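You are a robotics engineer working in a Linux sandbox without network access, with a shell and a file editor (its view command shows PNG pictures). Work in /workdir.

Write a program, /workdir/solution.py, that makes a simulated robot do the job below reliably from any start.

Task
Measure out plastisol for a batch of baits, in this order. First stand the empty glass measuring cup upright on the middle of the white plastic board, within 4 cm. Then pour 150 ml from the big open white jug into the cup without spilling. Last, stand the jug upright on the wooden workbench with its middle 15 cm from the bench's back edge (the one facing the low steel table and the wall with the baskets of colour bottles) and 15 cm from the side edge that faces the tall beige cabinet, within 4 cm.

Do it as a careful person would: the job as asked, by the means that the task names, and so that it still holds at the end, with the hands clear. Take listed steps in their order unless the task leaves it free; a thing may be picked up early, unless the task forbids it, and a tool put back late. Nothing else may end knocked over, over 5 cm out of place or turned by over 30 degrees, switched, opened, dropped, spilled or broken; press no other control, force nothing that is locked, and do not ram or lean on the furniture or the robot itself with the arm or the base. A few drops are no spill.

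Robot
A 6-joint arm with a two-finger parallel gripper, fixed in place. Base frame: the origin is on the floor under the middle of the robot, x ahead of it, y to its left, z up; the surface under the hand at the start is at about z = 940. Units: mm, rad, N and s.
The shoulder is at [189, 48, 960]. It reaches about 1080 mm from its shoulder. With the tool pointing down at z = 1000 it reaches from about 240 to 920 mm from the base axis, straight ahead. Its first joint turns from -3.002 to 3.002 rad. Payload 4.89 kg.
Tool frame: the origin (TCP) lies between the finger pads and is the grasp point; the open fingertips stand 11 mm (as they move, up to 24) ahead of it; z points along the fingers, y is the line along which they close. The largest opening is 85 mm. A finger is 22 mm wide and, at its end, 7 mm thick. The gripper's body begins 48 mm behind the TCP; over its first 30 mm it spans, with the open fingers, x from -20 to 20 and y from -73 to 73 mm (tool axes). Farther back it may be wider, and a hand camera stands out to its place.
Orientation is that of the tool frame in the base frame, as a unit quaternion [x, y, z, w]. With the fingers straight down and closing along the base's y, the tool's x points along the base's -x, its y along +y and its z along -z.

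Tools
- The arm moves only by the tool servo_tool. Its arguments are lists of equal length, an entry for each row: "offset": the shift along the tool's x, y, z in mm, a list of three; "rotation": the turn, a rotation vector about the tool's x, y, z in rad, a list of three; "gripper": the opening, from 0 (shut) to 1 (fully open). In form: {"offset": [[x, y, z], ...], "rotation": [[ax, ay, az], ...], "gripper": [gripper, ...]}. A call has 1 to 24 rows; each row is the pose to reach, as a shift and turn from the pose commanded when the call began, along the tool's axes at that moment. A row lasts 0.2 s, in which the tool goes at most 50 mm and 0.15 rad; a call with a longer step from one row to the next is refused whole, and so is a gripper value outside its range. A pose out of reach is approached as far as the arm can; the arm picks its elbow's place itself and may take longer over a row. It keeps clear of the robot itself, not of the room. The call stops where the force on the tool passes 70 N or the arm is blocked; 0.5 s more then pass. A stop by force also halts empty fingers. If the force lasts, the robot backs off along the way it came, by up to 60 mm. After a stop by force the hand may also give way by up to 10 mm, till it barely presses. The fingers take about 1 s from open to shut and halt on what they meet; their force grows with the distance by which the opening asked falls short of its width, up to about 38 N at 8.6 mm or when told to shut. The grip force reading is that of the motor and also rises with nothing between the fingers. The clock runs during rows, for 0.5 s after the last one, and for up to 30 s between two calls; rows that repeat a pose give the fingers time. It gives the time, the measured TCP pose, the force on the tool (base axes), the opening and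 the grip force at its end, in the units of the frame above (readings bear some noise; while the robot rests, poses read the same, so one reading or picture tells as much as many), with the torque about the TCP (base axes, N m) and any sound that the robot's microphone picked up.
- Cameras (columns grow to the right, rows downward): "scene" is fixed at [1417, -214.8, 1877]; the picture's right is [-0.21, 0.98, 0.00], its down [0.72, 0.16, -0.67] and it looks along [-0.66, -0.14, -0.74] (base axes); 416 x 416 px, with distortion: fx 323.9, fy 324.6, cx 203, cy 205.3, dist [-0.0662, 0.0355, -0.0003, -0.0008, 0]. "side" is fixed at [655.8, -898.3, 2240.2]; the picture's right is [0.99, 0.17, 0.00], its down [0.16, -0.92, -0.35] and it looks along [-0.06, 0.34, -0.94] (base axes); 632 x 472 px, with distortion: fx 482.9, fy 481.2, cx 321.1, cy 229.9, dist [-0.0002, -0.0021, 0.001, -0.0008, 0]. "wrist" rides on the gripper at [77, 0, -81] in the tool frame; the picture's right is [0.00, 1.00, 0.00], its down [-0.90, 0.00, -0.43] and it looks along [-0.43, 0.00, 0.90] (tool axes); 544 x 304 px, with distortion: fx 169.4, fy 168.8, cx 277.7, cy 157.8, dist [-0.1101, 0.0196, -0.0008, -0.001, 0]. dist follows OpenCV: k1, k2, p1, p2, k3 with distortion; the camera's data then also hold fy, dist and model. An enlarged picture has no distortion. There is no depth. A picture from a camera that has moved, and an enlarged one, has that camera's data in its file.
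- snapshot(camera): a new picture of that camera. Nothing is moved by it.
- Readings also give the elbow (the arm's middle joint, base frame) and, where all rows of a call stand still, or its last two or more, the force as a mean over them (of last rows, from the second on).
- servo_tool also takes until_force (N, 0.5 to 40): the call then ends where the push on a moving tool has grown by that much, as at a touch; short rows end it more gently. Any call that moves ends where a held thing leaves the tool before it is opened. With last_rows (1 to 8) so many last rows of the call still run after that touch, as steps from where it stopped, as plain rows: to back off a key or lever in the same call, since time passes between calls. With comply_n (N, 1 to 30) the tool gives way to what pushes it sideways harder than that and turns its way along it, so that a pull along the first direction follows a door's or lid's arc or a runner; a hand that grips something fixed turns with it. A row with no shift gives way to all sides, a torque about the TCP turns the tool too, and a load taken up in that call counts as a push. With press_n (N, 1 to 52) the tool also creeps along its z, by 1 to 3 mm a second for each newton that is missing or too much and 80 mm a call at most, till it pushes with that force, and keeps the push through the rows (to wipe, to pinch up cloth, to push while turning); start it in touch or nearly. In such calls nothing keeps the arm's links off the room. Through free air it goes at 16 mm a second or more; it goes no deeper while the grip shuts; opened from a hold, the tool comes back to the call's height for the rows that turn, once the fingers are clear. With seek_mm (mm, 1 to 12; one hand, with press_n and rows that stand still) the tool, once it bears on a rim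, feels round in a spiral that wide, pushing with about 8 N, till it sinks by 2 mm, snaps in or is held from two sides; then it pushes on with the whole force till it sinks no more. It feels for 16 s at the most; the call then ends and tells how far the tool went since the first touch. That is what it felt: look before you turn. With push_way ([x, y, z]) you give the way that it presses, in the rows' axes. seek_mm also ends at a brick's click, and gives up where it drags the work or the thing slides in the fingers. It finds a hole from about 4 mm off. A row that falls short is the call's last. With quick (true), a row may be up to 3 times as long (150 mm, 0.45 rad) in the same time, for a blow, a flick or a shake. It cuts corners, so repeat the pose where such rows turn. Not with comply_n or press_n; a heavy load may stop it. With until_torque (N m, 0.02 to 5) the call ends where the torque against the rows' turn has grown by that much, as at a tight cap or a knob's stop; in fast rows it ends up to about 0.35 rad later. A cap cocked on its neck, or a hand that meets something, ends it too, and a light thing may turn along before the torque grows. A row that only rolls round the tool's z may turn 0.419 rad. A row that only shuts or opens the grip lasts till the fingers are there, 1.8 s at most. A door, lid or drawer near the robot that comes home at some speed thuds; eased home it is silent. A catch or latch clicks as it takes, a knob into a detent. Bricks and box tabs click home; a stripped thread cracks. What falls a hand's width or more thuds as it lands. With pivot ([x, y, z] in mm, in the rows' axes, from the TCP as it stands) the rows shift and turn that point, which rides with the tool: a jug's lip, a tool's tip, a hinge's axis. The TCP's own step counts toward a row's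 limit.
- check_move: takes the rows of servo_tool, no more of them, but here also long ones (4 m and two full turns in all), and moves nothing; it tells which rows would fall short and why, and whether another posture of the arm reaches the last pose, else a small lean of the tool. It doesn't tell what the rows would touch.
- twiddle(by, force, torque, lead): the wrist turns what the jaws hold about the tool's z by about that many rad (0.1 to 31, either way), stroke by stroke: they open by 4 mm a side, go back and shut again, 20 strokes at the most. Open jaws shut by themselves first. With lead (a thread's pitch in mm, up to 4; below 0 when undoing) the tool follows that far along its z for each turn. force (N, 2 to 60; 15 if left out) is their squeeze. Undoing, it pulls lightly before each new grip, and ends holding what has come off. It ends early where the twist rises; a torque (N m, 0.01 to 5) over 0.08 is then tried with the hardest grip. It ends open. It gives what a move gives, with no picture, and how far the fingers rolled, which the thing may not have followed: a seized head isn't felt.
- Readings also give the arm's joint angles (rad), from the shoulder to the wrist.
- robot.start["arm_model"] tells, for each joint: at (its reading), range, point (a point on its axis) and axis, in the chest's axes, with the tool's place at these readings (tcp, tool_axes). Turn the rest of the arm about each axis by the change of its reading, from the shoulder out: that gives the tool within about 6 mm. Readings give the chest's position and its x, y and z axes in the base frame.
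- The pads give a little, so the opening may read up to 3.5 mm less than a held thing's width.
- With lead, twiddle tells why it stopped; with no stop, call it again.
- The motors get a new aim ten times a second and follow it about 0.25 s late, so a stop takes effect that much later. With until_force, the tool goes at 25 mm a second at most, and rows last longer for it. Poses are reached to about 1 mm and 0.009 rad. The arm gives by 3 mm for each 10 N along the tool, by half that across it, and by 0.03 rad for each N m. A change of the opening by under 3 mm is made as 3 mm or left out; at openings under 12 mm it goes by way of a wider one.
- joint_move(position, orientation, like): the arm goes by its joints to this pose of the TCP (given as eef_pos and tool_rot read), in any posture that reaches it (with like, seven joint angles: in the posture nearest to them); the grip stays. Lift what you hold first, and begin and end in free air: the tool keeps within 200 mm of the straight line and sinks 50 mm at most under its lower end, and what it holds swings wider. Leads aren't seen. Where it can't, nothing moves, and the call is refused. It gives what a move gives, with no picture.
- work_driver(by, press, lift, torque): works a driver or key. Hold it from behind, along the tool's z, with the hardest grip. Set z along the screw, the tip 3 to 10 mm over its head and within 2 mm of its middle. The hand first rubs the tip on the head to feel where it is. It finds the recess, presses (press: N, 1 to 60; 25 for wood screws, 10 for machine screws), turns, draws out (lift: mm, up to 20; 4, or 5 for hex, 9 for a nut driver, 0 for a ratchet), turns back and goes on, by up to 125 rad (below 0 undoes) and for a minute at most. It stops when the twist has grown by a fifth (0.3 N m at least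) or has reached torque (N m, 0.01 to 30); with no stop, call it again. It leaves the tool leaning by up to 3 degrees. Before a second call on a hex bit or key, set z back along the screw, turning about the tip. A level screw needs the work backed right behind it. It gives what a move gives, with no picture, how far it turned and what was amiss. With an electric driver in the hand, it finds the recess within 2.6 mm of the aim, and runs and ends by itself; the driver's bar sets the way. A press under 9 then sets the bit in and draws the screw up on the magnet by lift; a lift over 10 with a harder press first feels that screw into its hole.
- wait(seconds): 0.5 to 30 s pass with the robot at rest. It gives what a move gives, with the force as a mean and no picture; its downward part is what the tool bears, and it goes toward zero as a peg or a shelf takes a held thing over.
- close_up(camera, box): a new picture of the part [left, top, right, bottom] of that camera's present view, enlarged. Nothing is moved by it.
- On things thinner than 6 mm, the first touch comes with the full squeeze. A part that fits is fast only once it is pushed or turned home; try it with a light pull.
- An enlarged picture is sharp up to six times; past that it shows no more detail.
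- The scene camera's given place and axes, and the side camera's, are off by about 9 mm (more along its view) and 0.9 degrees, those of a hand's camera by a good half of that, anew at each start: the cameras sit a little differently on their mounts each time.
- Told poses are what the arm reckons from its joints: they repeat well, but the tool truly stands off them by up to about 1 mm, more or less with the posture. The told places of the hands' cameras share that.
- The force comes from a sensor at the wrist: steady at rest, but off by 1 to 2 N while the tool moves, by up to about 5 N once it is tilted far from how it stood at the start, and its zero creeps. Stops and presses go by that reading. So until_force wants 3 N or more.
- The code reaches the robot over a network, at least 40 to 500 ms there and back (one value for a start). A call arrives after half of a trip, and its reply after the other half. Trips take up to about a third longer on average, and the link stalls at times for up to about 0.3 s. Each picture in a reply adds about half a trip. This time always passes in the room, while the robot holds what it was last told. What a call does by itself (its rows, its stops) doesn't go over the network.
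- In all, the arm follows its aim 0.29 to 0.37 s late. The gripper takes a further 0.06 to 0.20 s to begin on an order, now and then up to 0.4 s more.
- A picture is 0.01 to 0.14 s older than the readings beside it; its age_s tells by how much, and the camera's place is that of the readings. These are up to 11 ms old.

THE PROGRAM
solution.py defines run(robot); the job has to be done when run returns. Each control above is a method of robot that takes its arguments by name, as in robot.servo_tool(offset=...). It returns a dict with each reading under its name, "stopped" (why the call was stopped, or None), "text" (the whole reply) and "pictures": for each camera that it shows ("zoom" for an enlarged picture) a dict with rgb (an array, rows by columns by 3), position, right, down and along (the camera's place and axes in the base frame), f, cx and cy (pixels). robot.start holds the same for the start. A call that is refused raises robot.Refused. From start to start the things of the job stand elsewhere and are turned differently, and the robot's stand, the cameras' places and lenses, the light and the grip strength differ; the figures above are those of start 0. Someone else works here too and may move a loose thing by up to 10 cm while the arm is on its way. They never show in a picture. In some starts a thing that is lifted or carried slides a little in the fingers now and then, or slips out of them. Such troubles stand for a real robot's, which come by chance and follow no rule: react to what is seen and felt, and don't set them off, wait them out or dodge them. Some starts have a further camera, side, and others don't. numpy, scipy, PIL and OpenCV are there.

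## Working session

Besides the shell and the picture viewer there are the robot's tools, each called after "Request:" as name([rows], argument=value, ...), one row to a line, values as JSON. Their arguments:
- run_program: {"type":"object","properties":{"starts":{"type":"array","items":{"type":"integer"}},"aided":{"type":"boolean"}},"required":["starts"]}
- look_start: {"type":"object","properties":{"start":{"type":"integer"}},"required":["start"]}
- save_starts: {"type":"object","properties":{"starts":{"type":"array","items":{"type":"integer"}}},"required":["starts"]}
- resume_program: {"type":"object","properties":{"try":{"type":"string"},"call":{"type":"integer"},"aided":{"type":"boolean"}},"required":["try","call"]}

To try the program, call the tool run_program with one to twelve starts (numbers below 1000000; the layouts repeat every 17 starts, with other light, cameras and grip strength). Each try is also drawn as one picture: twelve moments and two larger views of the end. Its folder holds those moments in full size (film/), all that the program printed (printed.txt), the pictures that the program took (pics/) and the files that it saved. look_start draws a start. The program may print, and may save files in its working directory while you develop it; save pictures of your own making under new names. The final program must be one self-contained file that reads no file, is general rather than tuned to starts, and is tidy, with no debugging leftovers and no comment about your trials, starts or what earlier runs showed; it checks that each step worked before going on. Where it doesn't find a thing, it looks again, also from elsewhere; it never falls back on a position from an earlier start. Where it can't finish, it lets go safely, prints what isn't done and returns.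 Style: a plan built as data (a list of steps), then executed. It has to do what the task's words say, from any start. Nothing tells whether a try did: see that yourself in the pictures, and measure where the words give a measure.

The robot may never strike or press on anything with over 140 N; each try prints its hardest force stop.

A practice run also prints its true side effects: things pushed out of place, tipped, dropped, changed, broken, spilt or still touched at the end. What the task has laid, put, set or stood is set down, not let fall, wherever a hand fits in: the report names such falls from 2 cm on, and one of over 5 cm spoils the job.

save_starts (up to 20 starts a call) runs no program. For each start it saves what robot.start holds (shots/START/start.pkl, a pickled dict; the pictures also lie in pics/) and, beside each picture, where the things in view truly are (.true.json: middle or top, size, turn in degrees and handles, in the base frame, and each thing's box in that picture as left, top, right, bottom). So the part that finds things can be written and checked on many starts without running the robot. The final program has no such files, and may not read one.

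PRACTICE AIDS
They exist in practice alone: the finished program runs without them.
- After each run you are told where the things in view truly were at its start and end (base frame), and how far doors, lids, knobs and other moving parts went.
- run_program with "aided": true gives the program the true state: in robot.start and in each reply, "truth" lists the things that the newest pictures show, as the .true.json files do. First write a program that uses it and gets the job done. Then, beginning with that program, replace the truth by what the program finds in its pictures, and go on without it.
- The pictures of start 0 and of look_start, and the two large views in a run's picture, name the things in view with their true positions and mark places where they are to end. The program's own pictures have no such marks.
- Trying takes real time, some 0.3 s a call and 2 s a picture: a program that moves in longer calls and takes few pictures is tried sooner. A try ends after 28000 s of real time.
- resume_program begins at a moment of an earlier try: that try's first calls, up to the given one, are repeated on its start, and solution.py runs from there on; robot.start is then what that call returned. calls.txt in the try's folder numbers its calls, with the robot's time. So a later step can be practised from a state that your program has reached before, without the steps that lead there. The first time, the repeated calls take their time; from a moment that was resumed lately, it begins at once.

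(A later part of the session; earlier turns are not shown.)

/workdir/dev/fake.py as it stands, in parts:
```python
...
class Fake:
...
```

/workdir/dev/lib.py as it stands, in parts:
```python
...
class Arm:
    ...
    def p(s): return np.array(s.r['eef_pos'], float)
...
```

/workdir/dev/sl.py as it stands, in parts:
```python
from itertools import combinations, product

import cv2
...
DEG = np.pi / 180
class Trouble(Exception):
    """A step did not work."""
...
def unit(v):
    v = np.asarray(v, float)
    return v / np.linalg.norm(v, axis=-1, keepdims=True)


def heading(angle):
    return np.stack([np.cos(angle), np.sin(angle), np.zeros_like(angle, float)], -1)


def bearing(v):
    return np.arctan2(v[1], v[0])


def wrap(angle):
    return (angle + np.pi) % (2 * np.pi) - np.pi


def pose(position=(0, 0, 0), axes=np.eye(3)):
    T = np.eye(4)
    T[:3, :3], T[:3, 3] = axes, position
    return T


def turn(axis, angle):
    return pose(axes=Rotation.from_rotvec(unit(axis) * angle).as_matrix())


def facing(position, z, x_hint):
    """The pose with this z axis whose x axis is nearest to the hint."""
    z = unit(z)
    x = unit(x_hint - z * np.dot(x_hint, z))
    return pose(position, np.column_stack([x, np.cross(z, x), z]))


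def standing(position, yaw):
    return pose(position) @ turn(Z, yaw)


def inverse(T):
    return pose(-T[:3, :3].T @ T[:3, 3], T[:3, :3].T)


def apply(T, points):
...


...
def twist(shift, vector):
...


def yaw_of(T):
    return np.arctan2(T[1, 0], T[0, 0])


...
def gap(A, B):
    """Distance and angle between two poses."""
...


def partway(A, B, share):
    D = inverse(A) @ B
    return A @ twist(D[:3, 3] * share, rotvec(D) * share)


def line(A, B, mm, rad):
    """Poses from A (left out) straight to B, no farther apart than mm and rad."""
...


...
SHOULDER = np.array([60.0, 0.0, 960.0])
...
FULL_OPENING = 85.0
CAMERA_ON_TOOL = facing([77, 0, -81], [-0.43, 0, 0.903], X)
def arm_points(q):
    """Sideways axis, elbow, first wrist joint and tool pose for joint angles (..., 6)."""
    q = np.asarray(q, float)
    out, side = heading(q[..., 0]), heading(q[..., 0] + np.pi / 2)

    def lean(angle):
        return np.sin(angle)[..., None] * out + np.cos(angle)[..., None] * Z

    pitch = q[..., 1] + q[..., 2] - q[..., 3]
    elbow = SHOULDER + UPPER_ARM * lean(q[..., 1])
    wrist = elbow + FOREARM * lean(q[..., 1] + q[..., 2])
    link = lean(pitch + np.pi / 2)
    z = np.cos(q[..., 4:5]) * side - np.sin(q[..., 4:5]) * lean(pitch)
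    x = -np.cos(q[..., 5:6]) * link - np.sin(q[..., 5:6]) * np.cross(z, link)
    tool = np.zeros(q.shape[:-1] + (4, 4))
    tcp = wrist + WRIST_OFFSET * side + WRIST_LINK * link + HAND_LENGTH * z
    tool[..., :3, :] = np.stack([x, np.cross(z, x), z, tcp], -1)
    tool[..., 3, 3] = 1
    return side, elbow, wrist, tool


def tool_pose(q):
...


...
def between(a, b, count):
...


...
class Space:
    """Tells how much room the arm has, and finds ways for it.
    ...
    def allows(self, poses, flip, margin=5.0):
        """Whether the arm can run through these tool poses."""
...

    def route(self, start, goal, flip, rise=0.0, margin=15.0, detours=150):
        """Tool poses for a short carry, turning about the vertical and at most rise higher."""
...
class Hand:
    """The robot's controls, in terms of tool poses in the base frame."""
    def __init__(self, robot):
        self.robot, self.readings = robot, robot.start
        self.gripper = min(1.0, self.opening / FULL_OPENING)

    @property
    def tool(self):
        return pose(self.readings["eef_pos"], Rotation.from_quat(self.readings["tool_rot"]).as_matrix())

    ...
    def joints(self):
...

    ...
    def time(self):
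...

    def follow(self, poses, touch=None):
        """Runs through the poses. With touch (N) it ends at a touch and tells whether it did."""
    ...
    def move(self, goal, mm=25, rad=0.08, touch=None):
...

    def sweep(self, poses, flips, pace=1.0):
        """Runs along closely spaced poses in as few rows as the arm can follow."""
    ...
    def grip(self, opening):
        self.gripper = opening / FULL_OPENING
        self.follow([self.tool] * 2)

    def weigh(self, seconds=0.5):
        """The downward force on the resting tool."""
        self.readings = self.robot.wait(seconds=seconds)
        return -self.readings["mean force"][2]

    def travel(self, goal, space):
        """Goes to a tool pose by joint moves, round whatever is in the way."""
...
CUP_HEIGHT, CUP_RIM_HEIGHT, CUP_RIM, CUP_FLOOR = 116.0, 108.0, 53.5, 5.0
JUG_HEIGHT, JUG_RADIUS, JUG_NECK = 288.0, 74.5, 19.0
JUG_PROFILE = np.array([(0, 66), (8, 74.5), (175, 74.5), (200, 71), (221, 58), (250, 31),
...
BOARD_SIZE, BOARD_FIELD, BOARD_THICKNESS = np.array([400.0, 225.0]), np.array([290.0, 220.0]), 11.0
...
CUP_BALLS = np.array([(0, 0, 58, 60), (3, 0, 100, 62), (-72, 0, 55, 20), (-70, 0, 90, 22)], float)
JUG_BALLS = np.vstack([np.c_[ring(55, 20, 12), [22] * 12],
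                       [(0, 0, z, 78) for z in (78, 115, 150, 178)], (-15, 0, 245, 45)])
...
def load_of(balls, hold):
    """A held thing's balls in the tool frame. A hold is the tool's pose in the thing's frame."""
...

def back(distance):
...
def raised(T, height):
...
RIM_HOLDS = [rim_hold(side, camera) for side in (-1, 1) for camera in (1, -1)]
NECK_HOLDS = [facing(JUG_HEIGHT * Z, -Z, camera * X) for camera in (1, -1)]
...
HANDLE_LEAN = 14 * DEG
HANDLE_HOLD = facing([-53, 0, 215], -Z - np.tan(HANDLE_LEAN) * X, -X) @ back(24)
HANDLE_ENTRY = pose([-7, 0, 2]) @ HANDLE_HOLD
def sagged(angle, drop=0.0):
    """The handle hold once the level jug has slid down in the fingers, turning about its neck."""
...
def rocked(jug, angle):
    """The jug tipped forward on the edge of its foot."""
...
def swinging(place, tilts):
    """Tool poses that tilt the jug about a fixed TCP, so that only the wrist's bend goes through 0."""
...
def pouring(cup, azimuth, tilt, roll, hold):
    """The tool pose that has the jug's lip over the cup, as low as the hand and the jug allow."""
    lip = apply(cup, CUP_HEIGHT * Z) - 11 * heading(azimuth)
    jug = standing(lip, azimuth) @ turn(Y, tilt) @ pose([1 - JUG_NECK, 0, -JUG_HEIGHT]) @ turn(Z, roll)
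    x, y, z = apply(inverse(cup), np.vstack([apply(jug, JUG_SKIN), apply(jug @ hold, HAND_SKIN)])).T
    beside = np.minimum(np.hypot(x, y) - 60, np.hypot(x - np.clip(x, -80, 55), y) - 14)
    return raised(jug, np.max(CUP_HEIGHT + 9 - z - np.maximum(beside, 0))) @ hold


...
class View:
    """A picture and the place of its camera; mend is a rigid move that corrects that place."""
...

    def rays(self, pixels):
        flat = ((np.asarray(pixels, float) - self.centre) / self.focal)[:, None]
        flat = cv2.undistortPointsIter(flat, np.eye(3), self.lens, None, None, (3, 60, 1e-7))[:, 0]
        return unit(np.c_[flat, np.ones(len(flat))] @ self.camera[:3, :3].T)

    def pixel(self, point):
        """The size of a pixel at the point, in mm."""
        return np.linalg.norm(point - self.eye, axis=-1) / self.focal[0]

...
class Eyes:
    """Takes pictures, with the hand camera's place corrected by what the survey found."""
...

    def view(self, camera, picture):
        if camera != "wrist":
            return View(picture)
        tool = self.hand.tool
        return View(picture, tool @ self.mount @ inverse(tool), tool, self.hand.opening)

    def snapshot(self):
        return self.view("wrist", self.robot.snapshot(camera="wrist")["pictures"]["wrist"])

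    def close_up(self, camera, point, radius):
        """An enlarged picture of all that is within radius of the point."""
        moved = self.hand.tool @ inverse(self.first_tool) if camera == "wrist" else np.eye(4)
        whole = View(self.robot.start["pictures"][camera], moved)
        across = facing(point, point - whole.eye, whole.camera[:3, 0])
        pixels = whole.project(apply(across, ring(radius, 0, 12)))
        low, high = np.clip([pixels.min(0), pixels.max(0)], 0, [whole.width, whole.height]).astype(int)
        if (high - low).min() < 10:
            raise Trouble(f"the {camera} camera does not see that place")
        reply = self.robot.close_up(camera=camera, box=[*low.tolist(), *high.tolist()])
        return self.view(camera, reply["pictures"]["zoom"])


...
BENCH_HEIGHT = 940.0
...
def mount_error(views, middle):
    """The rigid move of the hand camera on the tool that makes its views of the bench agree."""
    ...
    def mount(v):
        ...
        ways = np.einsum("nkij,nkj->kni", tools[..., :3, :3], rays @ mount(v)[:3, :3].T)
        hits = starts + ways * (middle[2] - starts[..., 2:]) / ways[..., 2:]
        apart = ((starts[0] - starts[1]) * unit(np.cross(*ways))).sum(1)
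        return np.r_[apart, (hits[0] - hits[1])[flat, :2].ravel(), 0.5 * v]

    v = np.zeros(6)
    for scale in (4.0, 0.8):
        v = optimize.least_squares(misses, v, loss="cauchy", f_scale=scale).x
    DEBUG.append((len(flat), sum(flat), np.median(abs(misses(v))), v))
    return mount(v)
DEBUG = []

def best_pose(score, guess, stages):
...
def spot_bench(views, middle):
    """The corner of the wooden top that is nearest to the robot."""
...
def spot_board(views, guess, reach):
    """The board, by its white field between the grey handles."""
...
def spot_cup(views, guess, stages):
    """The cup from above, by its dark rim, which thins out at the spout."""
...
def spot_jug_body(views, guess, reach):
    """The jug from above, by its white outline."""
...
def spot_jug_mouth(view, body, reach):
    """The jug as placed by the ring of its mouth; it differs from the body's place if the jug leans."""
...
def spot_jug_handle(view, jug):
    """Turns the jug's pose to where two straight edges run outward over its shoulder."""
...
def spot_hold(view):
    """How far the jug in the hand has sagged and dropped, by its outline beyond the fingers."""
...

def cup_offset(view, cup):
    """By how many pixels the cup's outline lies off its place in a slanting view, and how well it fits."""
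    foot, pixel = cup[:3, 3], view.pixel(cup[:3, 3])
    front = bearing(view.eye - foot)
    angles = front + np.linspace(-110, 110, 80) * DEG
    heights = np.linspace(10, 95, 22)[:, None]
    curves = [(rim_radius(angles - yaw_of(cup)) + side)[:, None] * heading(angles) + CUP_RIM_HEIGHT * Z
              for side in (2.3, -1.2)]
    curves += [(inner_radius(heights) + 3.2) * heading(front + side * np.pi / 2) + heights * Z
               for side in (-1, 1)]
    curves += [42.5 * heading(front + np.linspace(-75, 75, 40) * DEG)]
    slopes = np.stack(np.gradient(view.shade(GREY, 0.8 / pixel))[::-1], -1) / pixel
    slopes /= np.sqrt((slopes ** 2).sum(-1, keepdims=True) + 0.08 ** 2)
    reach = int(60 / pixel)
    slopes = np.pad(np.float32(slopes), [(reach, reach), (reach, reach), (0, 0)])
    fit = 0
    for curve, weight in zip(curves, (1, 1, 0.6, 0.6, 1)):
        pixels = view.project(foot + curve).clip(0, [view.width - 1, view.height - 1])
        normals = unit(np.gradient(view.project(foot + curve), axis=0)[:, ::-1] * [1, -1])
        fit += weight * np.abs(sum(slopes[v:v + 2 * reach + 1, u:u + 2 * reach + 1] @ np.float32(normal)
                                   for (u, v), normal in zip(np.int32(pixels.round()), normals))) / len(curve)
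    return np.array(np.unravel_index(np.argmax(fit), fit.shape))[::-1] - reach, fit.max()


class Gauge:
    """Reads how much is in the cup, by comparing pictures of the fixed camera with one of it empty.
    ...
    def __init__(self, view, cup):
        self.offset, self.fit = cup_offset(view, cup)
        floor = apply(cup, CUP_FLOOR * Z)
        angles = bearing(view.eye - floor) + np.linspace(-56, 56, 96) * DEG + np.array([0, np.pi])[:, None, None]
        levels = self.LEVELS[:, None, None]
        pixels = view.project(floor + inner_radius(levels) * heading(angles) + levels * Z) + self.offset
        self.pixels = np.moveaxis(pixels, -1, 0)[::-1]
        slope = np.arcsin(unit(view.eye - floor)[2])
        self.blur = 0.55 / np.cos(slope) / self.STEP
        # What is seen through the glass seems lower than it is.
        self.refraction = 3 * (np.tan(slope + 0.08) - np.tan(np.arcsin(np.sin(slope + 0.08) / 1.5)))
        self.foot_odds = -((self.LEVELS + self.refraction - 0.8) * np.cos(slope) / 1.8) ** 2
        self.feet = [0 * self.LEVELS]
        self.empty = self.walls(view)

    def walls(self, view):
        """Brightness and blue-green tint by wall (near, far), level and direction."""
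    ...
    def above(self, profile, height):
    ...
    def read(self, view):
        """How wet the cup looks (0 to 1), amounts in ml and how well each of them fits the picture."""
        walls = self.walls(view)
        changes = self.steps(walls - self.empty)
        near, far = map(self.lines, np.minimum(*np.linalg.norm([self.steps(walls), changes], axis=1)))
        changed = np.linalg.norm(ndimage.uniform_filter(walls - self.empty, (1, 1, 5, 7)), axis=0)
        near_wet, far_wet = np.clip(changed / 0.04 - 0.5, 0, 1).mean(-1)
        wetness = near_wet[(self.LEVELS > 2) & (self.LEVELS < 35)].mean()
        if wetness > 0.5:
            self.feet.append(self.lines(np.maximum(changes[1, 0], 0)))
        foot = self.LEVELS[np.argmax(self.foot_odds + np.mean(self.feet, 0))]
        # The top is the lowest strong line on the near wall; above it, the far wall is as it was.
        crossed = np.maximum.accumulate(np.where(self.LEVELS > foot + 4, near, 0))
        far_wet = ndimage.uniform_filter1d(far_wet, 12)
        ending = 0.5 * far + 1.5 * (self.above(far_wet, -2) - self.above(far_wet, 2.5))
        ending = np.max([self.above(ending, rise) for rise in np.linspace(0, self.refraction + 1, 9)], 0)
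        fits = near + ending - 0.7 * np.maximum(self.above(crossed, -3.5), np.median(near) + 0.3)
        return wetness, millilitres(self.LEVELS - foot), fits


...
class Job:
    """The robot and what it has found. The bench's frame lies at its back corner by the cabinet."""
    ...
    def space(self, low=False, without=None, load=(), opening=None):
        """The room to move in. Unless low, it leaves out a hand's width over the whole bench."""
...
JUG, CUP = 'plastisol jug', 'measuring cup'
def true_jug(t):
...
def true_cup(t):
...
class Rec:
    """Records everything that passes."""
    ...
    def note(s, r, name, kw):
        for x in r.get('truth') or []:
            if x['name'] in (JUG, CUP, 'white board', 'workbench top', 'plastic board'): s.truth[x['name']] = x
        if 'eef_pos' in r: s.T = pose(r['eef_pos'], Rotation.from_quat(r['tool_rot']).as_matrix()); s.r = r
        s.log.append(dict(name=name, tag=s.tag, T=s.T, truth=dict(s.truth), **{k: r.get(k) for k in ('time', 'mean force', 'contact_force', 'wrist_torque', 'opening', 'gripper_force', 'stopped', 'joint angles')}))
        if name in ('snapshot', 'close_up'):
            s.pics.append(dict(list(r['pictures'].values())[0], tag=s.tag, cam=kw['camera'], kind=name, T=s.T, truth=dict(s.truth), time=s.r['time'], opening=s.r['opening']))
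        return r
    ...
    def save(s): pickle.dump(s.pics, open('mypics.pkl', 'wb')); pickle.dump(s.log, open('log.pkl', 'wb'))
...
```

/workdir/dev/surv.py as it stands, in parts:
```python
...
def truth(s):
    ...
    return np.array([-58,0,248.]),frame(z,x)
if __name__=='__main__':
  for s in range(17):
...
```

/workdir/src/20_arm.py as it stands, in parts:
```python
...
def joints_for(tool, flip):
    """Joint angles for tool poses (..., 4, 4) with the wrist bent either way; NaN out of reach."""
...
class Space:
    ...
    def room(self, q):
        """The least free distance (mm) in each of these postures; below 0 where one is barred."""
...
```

```bash
cd /workdir/dev; cat > t3.py <<'E'
from fake import *
np.set_printoptions(precision=2,suppress=True,linewidth=200)
corner=(280,-250)
R=Fake(10); job=Job(R); job.bench=pose([*corner,940]); job.board=job.bench@pose([500,-122,11]); job.cup=job.bench@standing([109,-250,0],0); job.jug=job.bench@standing([181,-75,0],4*DEG)
bare=job.space(True,'cup',opening=38)
h=RIM_HOLDS[0]
for a in range(-180,180,30):
    T=standing(job.board[:3,3],a*DEG)@h
    print(a,[(joints_for(T@back(b),1)[2:5],int(bare.room(joints_for(T@back(b),1))[0])) for b in (0,60,85)])
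print([ (j['range']) for j in R.start['arm_model']['joints']] if isinstance(R.start['arm_model'],dict) and 'joints' in R.start['arm_model'] else str(R.start['arm_model'])[:900])
E
python t3.py
```

```text
-180 [(array([0.58, 1.45, 1.66]), -3), (array([0.25, 1.21, 1.66]), 1), (array([ nan,  nan, 1.66]), -999)]
-150 [(array([0.81, 1.61, 1.66]), 8), (array([0.64, 1.44, 1.66]), 31), (array([0.54, 1.36, 1.66]), 39)]
-120 [(array([0.98, 1.72, 1.63]), 3), (array([0.85, 1.58, 1.63]), 40), (array([0.78, 1.51, 1.63]), 54)]
-90 [(array([1.07, 1.78, 1.58]), -3), (array([0.95, 1.64, 1.58]), 41), (array([0.89, 1.58, 1.58]), 57)]
-60 [(array([1.07, 1.77, 1.53]), -4), (array([0.95, 1.63, 1.53]), 41), (array([0.89, 1.57, 1.53]), 57)]
-30 [(array([0.98, 1.7 , 1.49]), -1), (array([0.85, 1.55, 1.49]), 37), (array([0.78, 1.49, 1.49]), 52)]
0 [(array([0.82, 1.58, 1.48]), -6), (array([0.64, 1.41, 1.48]), 22), (array([0.54, 1.33, 1.48]), 31)]
30 [(array([0.58, 1.42, 1.49]), -24), (array([0.25, 1.18, 1.49]), -23), (array([ nan,  nan, 1.49]), -999)]
60 [(array([0.25, 1.22, 1.52]), -48), (array([ nan,  nan, 1.52]), -999), (array([ nan,  nan, 1.52]), -999)]
90 [(array([ nan,  nan, 1.56]), -999), (array([ nan,  nan, 1.56]), -999), (array([ nan,  nan, 1.56]), -999)]
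120 [(array([nan, nan, 1.6]), -999), (array([nan, nan, 1.6]), -999), (array([nan, nan, 1.6]), -999)]
150 [(array([0.24, 1.24, 1.64]), -21), (array([ nan,  nan, 1.64]), -999), (array([ nan,  nan, 1.64]), -999)]
{'at': [-0.53582, -0.16441, 0.0, 1.16361, 1.00077, 1.57062, -0.53634], 'range': [[-2.96706, 2.96706], [-1.65806, 1.95477], [0.0, 0.0], [0.03491, 2.86234], [-1.15192, 4.76475], [-2.96706, 2.96706], [-3.05433, 3.05433]], 'point': [[60.0, 0.0, 0.0], [130.5, 118.7, 0.0], [130.5, 118.7, 0.0], [3.8, 41.5, 419.3], [287.2, -126.8, 631.3], [352.1, -17.6, 631.3], [438.2, -68.7, 531.5]], 'axis': [[0.0, 0.0, 1.0], [0.5106, 0.8598, 0.0], [0.0, 0.0, 0.0], [0.5106, 0.8598, 0.0], [-0.5106, -0.8598, 0.0], [-0.8598, 0.5106, -0.0016], [0.0015, -0.0006, -1.0]], 'slides': [False, False, False, False, False, False, False], 'tcp': [438.4, -68.8, 389.5], 'tool_axes': [[-1.0, -0.0005, -0.0015], [-0.0005, 1.0, -0.0006], [0.0015, -0.0006, -1.0]]}
```

```bash
cd /workdir; cp -r src /tmp/src_v2; python - <<'E'
import re
def sub(f, a, b, n=1):
    s=open(f).read(); assert a in s, (f,a); open(f,'w').write(s.replace(a,b) if n==0 else s.replace(a,b,n))
sub('src/10_geometry.py','from itertools import combinations, product\n','''"""Measures out plastisol: the cup onto the board, 150 ml from the jug into it, the jug to its place.

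The hand camera finds the things. The fixed camera and the wrist's force sensor meter the pour.
The steps are listed in PLAN, at the end of the file.
"""
import time
from collections import Counter, namedtuple
from itertools import combinations, product
''')
sub('src/50_finding.py','''    DEBUG.append((len(flat), sum(flat), np.median(abs(misses(v))), v))
    return mount(v)
DEBUG = []
''','''    return mount(v)

''')
s=open('src/40_views.py').read(); a=s.index('    def rays('); b=s.index('    def pixel('); open('src/40_views.py','w').write(s[:a]+s[b:])
sub('src/40_views.py','''    def view(self, camera, picture):
        if camera != "wrist":
            return View(picture)
        tool = self.hand.tool
        return View(picture, tool @ self.mount @ inverse(tool), tool, self.hand.opening)

    def snapshot(self):
        return self.view("wrist", self.robot.snapshot(camera="wrist")["pictures"]["wrist"])
''','''    def from_hand(self, picture, tool):
        return View(picture, tool @ self.mount @ inverse(tool), tool, self.hand.opening)

    def snapshot(self):
        return self.from_hand(self.robot.snapshot(camera="wrist")["pictures"]["wrist"], self.hand.tool)
''')
sub('src/40_views.py','''        reply = self.robot.close_up(camera=camera, box=[*low.tolist(), *high.tolist()])
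        return self.view(camera, reply["pictures"]["zoom"])
''','''        picture = self.robot.close_up(camera=camera, box=[*low.tolist(), *high.tolist()])["pictures"]["zoom"]
        return self.from_hand(picture, self.hand.tool) if camera == "wrist" else View(picture)
''')
sub('src/35_things.py','- 11 * heading(azimuth)','- 4 * heading(azimuth)')
sub('src/60_gauge.py','''def cup_offset(view, cup):
    """By how many pixels the cup's outline lies off its place in a slanting view, and how well it fits."""''','''def outline_fits(view, cup, reach):
    """How well the cup's outline fits a slanting view, for each shift in pixels within reach (mm)."""''')
sub('src/60_gauge.py','reach = int(60 / pixel)','reach = int(reach / pixel)')
sub('src/60_gauge.py','''    return np.array(np.unravel_index(np.argmax(fit), fit.shape))[::-1] - reach, fit.max()
''','''    return fit
''')
sub('src/60_gauge.py','''        self.offset, self.fit = cup_offset(view, cup)
''','''        fits = outline_fits(view, cup, 45)
        offset = np.array(np.unravel_index(np.argmax(fits), fits.shape))[::-1] - len(fits) // 2
''')
sub('src/60_gauge.py','+ self.offset','+ offset')
sub('src/60_gauge.py','''        crossed = np.maximum.accumulate(np.where(self.LEVELS > foot + 4, near, 0))
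''','''        near = np.where(self.LEVELS > foot + 1.5 + 0.7 * self.blur, near, np.median(near))
        crossed = np.maximum.accumulate(near)
''')
open('src/60_gauge.py','a').write('''class Flow:
    """Many guesses at the amount in the cup and the flow, weeded out by pictures and weighings."""

    COUNT = 20000
    FADING_TIME = 4.2
    NEWTONS_PER_ML = 0.0101

    def __init__(self, amount):
        self.random = np.random.default_rng(0)
        self.amounts, self.weighed = np.full((2, self.COUNT), float(amount))
        self.rates = np.zeros(self.COUNT)

    @property
    def amount(self):
        return np.median(self.amounts)

    @property
    def rate(self):
        return np.median(self.rates)

    def some(self, share):
        return self.random.random(self.COUNT) < share

    def scatter(self, size):
        return self.random.normal(0, size, self.COUNT)

    def may_start(self, chance):
        gushes = self.some(chance) * self.random.uniform(8, 65, self.COUNT)
        self.rates = np.where(self.rates > 0, self.rates, gushes)

    def steepen(self):
        self.rates += (self.rates > 0) * self.random.uniform(0, 14, self.COUNT)
        self.may_start(0.4)

    def run(self, seconds):
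        seconds = max(seconds, 0.01)
        self.may_start(0.02 * seconds)
        fading = np.exp(self.scatter(0.17 * np.sqrt(seconds)) - seconds / self.FADING_TIME)
        self.amounts += self.rates * (1 + fading) / 2 * (seconds + self.scatter(0.08))
        self.rates *= fading * ~self.some(seconds * np.where(self.rates < 5, 0.3, 0.02))

    def stop(self):
        self.amounts += self.rates * self.scatter(0.25)
        self.rates *= 0

    def seconds_until(self, amount):
        share = (amount - self.amounts) / (self.FADING_TIME * self.rates + 0.01)
        return -self.FADING_TIME * np.log(max(1 - np.median(share), 0.01))

    def keep(self, odds):
        kept = np.searchsorted(np.cumsum(odds) / odds.sum(), (np.arange(self.COUNT) + 0.5) / self.COUNT)
        self.amounts, self.rates, self.weighed = self.amounts[kept], self.rates[kept], self.weighed[kept]

    def see(self, wetness, amounts, fits):
        doubt = (self.amounts > 25) * self.some(0.03) * self.scatter(18)
        self.amounts, self.weighed = self.amounts + doubt, self.weighed + doubt
        odds = np.exp(3 * fits)
        odds = 0.03 + np.interp(self.amounts, amounts, odds / odds[amounts > 0].mean())
        self.keep(np.where(self.amounts > 4, odds * np.interp(wetness, [0.2, 0.8], [0.05, 1]),
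                           np.interp(wetness, [0.6, 1.0], [1, 0.2])))

    def weigh(self, loss, noise):
        misses = (self.NEWTONS_PER_ML * (self.amounts - self.weighed) - loss) / noise
        self.keep((1 + misses ** 2 / 5) ** -3)
        self.weighed = self.amounts.copy()


''')
E
cat > src/70_job.py <<'E'
# ---------------------------------------------------------------- what is known, and looking

TARGET_ML = 150.0
JUG_PLACE = np.array([150.0, -150.0, 0.0])
WORK_AREA = np.array([450.0, -450.0, BENCH_HEIGHT])
SURVEY_POSES = [facing([280, -430, 1370], -Z, -X), facing([400, -380, 1370], -Z, Y),
                facing([540, -330, 1370], [0.45, 0, -1], X)]
SURVEY_SHIFTS = [(0, 0, 0), (40, -70, 0), (20, 80, 20)]


class Job:
    """The robot and what it has found. The bench's frame lies at its back corner by the cabinet."""

    def __init__(self, robot):
        self.hand = Hand(robot)
        self.eyes = Eyes(robot, self.hand)
        self.watcher = View(robot.start["pictures"]["scene"]).eye
        self.bench = self.board = self.cup = self.jug = self.cup_sight = None
        self.held = self.hold = self.jug_weight = self.way_down = None
        self.sag = self.amount = 0.0
        self.surveys = 0
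        self.jug_leans = self.poured = self.checked = False

    def space(self, low=False, without=None, load=(), opening=None):
        """The room to move in. Unless low, it leaves out a hand's width over the whole bench."""
        opening = self.hand.opening if opening is None else opening
        x, y, top = WORK_AREA + [-300, 300, 0] if self.bench is None else self.bench[:3, 3]
        clutter = JUG_HEIGHT + 12 if self.jug is None else BOARD_THICKNESS if low else 85
        bench, cabinet = ([x, y - 1200, 0], [x + 1800, y, top + clutter]), ([x - 2000, y - 800, 0], [x - 470, y, 2500])
        shapes = {"cup": [(0, 62, CUP_HEIGHT), (-70, 20, CUP_HEIGHT - 8)],
                  "jug": [(0, 76, 200), (0, 58, 232), (-40, 25, 268), (0, 22, JUG_HEIGHT)]}
        posts = []
        for name, parts in shapes.items():
            thing = getattr(self, name)
            for along, radius, height in parts if thing is not None and name != without else []:
                x, y, z = apply(thing, [along, 0, height])
                posts.append((x, y, radius, z))
        return Space([bench, cabinet], posts, opening, load)

    def carrying(self, name, hold):
        balls = CUP_BALLS if name == "cup" else JUG_BALLS
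        return self.space(True, name, load_of(balls, hold), 20)

    def bearing_of_watcher(self):
        return bearing(self.watcher - self.board[:3, 3])

    def from_board(self, point):
        """How far the point is from the board, seen from above."""
        return np.linalg.norm(np.maximum(np.abs(apply(inverse(self.board), point))[:2] - BOARD_SIZE / 2, 0))

    def grounded(self, thing):
        """The pose in which the thing stands on what is below it."""
        ground = self.bench if self.from_board(thing[:3, 3]) else self.board
        return standing(np.r_[thing[:2, 3], ground[2, 3]], yaw_of(thing))


def survey(job):
    """Looks over the bench from three places, corrects the hand camera's mount and finds the things."""
    hand, eyes = job.hand, job.eyes
    if job.bench is None and hand.tool[2, 3] < 1320:
        hand.move(raised(hand.tool, 1330 - hand.tool[2, 3]))
    aside = pose(SURVEY_SHIFTS[job.surveys % len(SURVEY_SHIFTS)])
    job.surveys += 1
    views = []
    for place in SURVEY_POSES:
        hand.travel(aside @ place, job.space())
        views.append(eyes.snapshot())
    if job.bench is None:
        eyes.mount = mount_error(views, WORK_AREA) @ eyes.mount
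        views = [eyes.from_hand(view.picture, view.tool) for view in views]
        job.bench = sure(spot_bench(views, WORK_AREA), 0.08, "bench")
    job.board = sure(spot_board(views, job.bench @ pose([450, -250, BOARD_THICKNESS]), 330), 0.42, "board")
    middle = job.bench @ pose([280, -250, 0])
    job.jug = sure(spot_jug_body(views, middle, 330), 0.28, "jug")
    job.cup = job.grounded(spot_cup(views, middle, [(330, 5, 0, 1), (6, 2, 180, 20)])[0])


def sure(finding, least, name):
    place, rating = finding
    if not rating >= least:
        raise Trouble(f"the {name} is not to be seen")
    return place


def look_down(job, point, height, aside=0.0):
    """Brings the hand camera over the point, with the point clear of the fingers in its picture."""
    inward = unit((SHOULDER - point) * [1, 1, 0])
    poses, costs = [], []
    for nearer in (0, 60, 120, 200):
        eye = point + height * Z + nearer * inward + aside * np.cross(Z, inward)
        for yaw in np.arange(0, 360, 20) * DEG:
            for dip in (24 * DEG, 14 * DEG, 4 * DEG):
                camera = facing(eye, point - eye, heading(yaw)) @ turn(Y, -dip)
                poses.append(camera @ inverse(CAMERA_ON_TOOL))
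                costs.append(nearer / 25 + 3 * abs(dip - 18 * DEG))
    space = job.space()
    q = joints_for(np.array(poses), 1)
    costs = np.where(space.room(q) > 20, costs + np.abs(q - job.hand.joints).max(1), np.inf)
    job.hand.travel(poses[np.argmin(costs)], space)


def sight_cup(job, view):
    board, rating = spot_board([view], job.board, 120)
    if rating > 0.45:
        job.board = board
    rough = job.grounded(spot_cup([view], job.cup, [(130, 3, 0, 1)])[0])
    near = job.eyes.close_up("wrist", apply(rough, CUP_HEIGHT * Z), 110)
    cup, rating = spot_cup([near], rough, [(14, 2, 180, 10), (2, 0.7, 8, 2), (0.6, 0.3, 2, 1)])
    return cup if rating > 0.5 else None


def sight_jug(job, view):
    rough = spot_jug_body([view], job.jug, 130)[0]
    near = job.eyes.close_up("wrist", apply(rough, 220 * Z), 95)
    body, rating = spot_jug_body([near], rough, 21)
    mouth, mouth_rating = spot_jug_mouth(near, body, 20)
    job.jug_leans = (job.from_board(body[:3, 3]) < JUG_RADIUS + 15 and mouth_rating > 0.6
                     and gap(body, mouth)[0] > 5)
    jug, handle_rating = spot_jug_handle(near, mouth if job.jug_leans else body)
    return jug if rating > 0.35 and handle_rating > 0.25 else None


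def find(job, name):
    """Measures the thing's place from right above it, from other sides too if need be."""
    sight, height = {"cup": (sight_cup, CUP_HEIGHT), "jug": (sight_jug, 215)}[name]
    for aside in (0, 0, 70, -70):
        expected = getattr(job, name)
        look_down(job, apply(expected, height * Z), 258, aside)
        found = sight(job, job.eyes.snapshot())
        if found is not None:
            setattr(job, name, found)
            if gap(found, expected)[0] < 30:
                return
    setattr(job, name, None)
    raise Trouble(f"the {name} is not where it was")


def confirm(job, name):
    """Checks, just before the fingers go in, that the thing has not been moved."""
    views, expected = [job.eyes.snapshot()], getattr(job, name)
    found = (spot_cup(views, expected, [(110, 3, 0, 1), (3, 1, 0, 1)]) if name == "cup"
             else spot_jug_body(views, expected, 110))[0]
    if gap(found, expected)[0] > (20 if name == "jug" and job.jug_leans else 8):
        raise Trouble(f"the {name} has been moved")


def sight_from_afar(job):
    return outline_fits(job.eyes.close_up("scene", apply(job.cup, 55 * Z), 200), job.cup, 130)


def check_cup(job):
    """Measures where the cup stands on the board, and notes where the fixed camera sees it."""
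    find(job, "cup")
    job.cup_sight = sight_from_afar(job)


def check_hold(job):
    """Looks how the jug sits in the fingers. Returns how far it has slid towards their tips."""
    if job.hand.opening < 8:
        raise Trouble("the jug has left the fingers")
    (sag, drop), rating = spot_hold(job.eyes.snapshot())
    if rating < 0.48:
        return 0.0
    job.sag, job.hold = sag, sagged(sag)
    return drop


# ---------------------------------------------------------------- moving standing things

def plan_move(job, name, holds, places, rise, approach, opening):
    """The first hold and place that the arm can serve with room to spare, and the way between."""
    thing = getattr(job, name)
    bare = job.space(True, name, opening=opening)
    for margin, place, hold in product((15, 8, 3, -3), places, holds):
        if all(bare.allows([end @ hold, end @ hold @ back(approach)], 1, margin) for end in (thing, place)):
            height = max(thing[2, 3] + rise, place[2, 3] + rise - BOARD_THICKNESS)
            start, goal = (raised(end @ hold, height - end[2, 3]) for end in (thing, place))
            way = job.carrying(name, hold).route(start, goal, 1)
            if way:
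                return hold, place, [start] + way
    raise Trouble(f"the arm finds no way to carry the {name}")


def take(job, name, hold, widths):
    """Shuts the fingers on the thing and checks that they hold the part that was meant."""
    job.checked = False
    job.hand.grip(0)
    if not widths[0] < job.hand.opening < widths[1]:
        raise Trouble(f"the fingers missed the {name}")
    job.held, job.hold = name, hold


def lift(job, goal, unloaded):
    """Lifts the held thing and returns its weight."""
    job.hand.move(goal, mm=8)
    weight = job.hand.weigh() - unloaded
    if weight < 1.5 or job.hand.opening < 2:
        raise Trouble(f"the {job.held} did not come up with the hand")
    return weight


def release(job):
    job.hand.reopen()
    job.held = job.hold = job.way_down = None


def shift(job, name, holds, places, rise, approach, opening, widths):
    """Picks a standing thing up from above and stands it at one of the places."""
    hand = job.hand
    hold, place, way = plan_move(job, name, holds, places, rise, approach, opening)
    hand.grip(opening)
    hand.travel(getattr(job, name) @ hold @ back(approach), job.space())
    unloaded = hand.weigh()
    confirm(job, name)
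    if hand.move(getattr(job, name) @ hold, mm=5, touch=12):
        raise Trouble(f"the fingers met the {name} on their way in")
    take(job, name, hold, widths)
    lift(job, way[0], unloaded)
    hand.sweep(way[1:], 1, pace=0.6)
    if not hand.move(raised(place @ hold, -14), mm=4, touch=7):
        raise Trouble(f"the {name} found no ground")
    release(job)
    setattr(job, name, place)
    hand.move(hand.tool @ back(approach - max(0, hand.tool[2, 3] - (place @ hold)[2, 3])), mm=12)


def place_cup(job):
    """Stands the cup on the board, turned so that its handle doesn't hide the level from the camera."""
    job.cup_sight = None
    find(job, "cup")
    turns = sorted(np.arange(-165, 181, 15) * DEG, key=abs)
    places = [standing(job.board[:3, 3], job.bearing_of_watcher() + angle) @ pose(-CUP_MIDDLE) for angle in turns]
    shift(job, "cup", RIM_HOLDS, places, rise=45, approach=85, opening=38, widths=(2.5, 11))


def shift_jug(job, places):
    """Moves the standing jug by its neck, low over the bench."""
    shift(job, "jug", NECK_HOLDS, places, rise=30, approach=60, opening=62, widths=(28, 46))


# ---------------------------------------------------------------- the jug's way to the cup and back

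LEVEL, TAKE_OFF, LANDING = 89 * DEG, 26 * DEG, 40 * DEG
WayDown = namedtuple("WayDown", "legs place tilt")


def pouring_line(job):
    """The direction and roll to pour with that leave the fixed camera the freest view of the cup."""
    space = Space(job.space(True).boxes, [], 20)
    options = [(azimuth * DEG, (18 if azimuth < 165 else -18) * DEG) for azimuth in range(105, 230, 5)]
    options.sort(key=lambda option: abs(np.cos(option[0] - job.bearing_of_watcher())))
    for azimuth, roll in options:
        poses = [pouring(job.cup, azimuth, tilt * DEG, roll, HANDLE_HOLD) for tilt in range(92, 132, 3)]
        if space.allows(poses, -1, 12):
            return azimuth, roll
    raise Trouble("the cup is out of reach for pouring")


def ways_to_cup(job, sag, origin):
    """Yields swings that tilt the jug level, their wrist bends and the way on to over the cup."""
    hold = sagged(sag)
    space = job.carrying("jug", hold)
    tilts = np.r_[np.arange(0, LEVEL + sag - DEG, 3 * DEG), LEVEL + sag]
    flips = [1 if tilt + HANDLE_LEAN < np.pi / 2 else -1 for tilt in tilts]
    over = pouring(job.cup, pouring_line(job)[0], LEVEL + 4 * DEG, 0, hold)
    lowest = np.min(apply(over @ inverse(hold), JUG_BALLS[:, :3])[:, 2] - JUG_BALLS[:, 3])
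    over = raised(over, job.cup[2, 3] + CUP_HEIGHT + 42 - lowest)
    places = [apply(job.bench, [x, y, z]) for x in range(100, 400, 20) for y in range(-240, -90, 20)
              for z in (300, 315, 335, 360, 400)]
    places.sort(key=lambda place: 0.6 * np.linalg.norm(place - origin) + 0.5 * place[2]
                + np.linalg.norm(place - over[:3, 3]))
    tried = 0
    for place in places:
        swing = swinging(place, tilts)
        if space.allows(swing, flips, 20):
            way = space.route(swing[-1], over, -1, rise=40, margin=25, detours=30)
            if way:
                yield swing, flips, way
            tried += 1
            if tried == 12:
                return


def plan_fetch(job, jug):
    """The jug's way from where it stands to over the cup, if it needs no great turn.

    It is given as poses that rock the jug forward on its foot, and legs of (poses, wrist bends).
    """
    rocking = [rocked(jug, tilt) @ HANDLE_HOLD for tilt in np.linspace(0, TAKE_OFF, 9)]
    lifted = raised(rocking[-1], 30)
    entry = [jug @ HANDLE_ENTRY @ back(100), jug @ HANDLE_ENTRY]
    if job.space(True, "jug", opening=32).allows(entry + rocking + [lifted], 1):
        for swing, flips, way in ways_to_cup(job, 0, lifted[:3, 3]):
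            distance, angle = gap(lifted, swing[14])
            start = [lifted] + line(lifted, swing[14], 10, 0.05)
            if distance < 170 and angle < 32 * DEG and job.carrying("jug", HANDLE_HOLD).allows(start, 1):
                return rocking, [(start + swing[15:], [1] * len(start) + flips[15:]), (way, [-1] * len(way))]
    return None


def ready_places(job):
    """Yields places, clear of the board and of the jug's last place, to take the jug up from."""
    for x, y in product(range(210, 80, -20), (-120, -90, -210, -240)):
        spot = apply(job.bench, [x, y, 0])
        if job.from_board(spot) > JUG_RADIUS + 8 and np.linalg.norm(spot - apply(job.bench, JUG_PLACE)) > 62:
            yield standing(spot, yaw_of(swinging(spot + 20 * X, [LANDING])[0] @ inverse(HANDLE_HOLD)))


def fetch_jug(job):
    """Takes the jug by its handle and brings it, lying level, over the cup."""
    hand = job.hand
    find(job, "jug")
    plan = None if job.jug_leans else plan_fetch(job, job.jug)
    if not plan:
        place = next((place for place in ready_places(job) if plan_fetch(job, place)), None)
        if place is None:
            raise Trouble("the arm finds no way to take the jug to the cup")
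        shift_jug(job, [place])
        find(job, "jug")
        plan = None if job.jug_leans else plan_fetch(job, job.jug)
    if not plan:
        raise Trouble("the jug does not stand ready")
    rocking, legs = plan
    hand.grip(32)
    hand.travel(job.jug @ HANDLE_ENTRY @ back(100), job.space())
    unloaded = hand.weigh()
    confirm(job, "jug")
    if hand.move(job.jug @ HANDLE_ENTRY, mm=5, touch=12):
        raise Trouble("the fingers met the jug on their way in")
    hand.move(rocking[0], mm=2)
    take(job, "jug", HANDLE_HOLD, (13, 21))
    hand.follow(rocking[1:])
    job.sag = 0.0
    job.way_down = WayDown([(poses[::-1], flips[::-1]) for poses, flips in legs[::-1]], job.jug, TAKE_OFF)
    job.jug_weight = lift(job, legs[0][0][0], unloaded)
    if check_hold(job) > 16:
        raise Trouble("the jug has slid in the fingers")
    for leg in legs:
        hand.sweep(*leg)
        check_hold(job)


def plan_return(job, spot):
    """The way from over the cup down to a spot on the bench."""
    space, bare = job.carrying("jug", job.hold), job.space(True, "jug", opening=32)
    last = int((LANDING + job.sag) / (3 * DEG)) + 3
    for swing, flips, way in ways_to_cup(job, job.sag, spot + JUG_HEIGHT * Z):
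        places = [standing(spot, yaw * DEG) for yaw in range(0, 360, 15)]
        places.sort(key=lambda place: farness(swing[last], rocked(place, LANDING) @ job.hold))
        for place in places:
            rocking = [rocked(place, tilt) @ job.hold for tilt in np.linspace(LANDING, 0, 9)]
            if bare.allows(rocking + [rocking[-1] @ back(100)], 1, 15):
                descent = space.route(swing[last], raised(rocking[0], 28), 1, detours=0)
                if descent:
                    return WayDown([(way[::-1] + swing[-1:], [-1] * (len(way) + 1)),
                                    (swing[last:][::-1] + descent, flips[last:][::-1] + [1] * len(descent))],
                                   place, LANDING)
    raise Trouble("the arm finds no way to take the jug to its place")


def set_jug_down(job):
    """Joins the way down where it is nearest, lands the jug on the edge of its foot and rocks it upright."""
    hand = job.hand
    legs, place, tilt = job.way_down
    _, first_leg, first = min((farness(hand.tool, P), n, k) for n, leg in enumerate(legs) for k, P in enumerate(leg[0]))
    for poses, flips in legs[first_leg:]:
        hand.sweep(poses[first:], flips[first:])
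        first = 0
    check_hold(job)
    landed = rocked(place, tilt) @ job.hold
    hand.move(raised(landed, 26), mm=15)
    if not hand.move(raised(landed, -20), mm=5, touch=4):
        raise Trouble("the jug found no ground")
    early, job.way_down = hand.tool[2, 3] - landed[2, 3], None
    hand.follow([raised(rocked(place, share * tilt) @ job.hold, share * early)
                 for share in np.linspace(1, 0, 13)[1:] ** 1.3])
    release(job)
    job.jug = place
    clear = hand.tool @ inverse(HANDLE_HOLD) @ HANDLE_ENTRY
    hand.follow(line(hand.tool, clear, 3, 1) + line(clear, clear @ back(100), 12, 1))


def place_jug(job):
    spot = apply(job.bench, JUG_PLACE)
    if job.held:
        job.way_down = plan_return(job, spot)
        job.hand.move(job.way_down.legs[0][0][0], mm=30, rad=0.1)
        set_jug_down(job)
    else:
        find(job, "jug")
        shift_jug(job, [standing(spot, yaw_of(job.jug) + angle) for angle in (0, 0.6, -0.6)])


E
cat > src/80_pour.py <<'E'
# ---------------------------------------------------------------- pouring

class Pour:
    """Tilts the jug over the cup, and follows the amount by turns with the camera and the force sensor."""

    STEP, BACK, STEEPEST = 1.1 * DEG, 7 * DEG, 128 * DEG
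    LAG = 0.55

    def __init__(self, job):
        self.job, self.hand = job, job.hand
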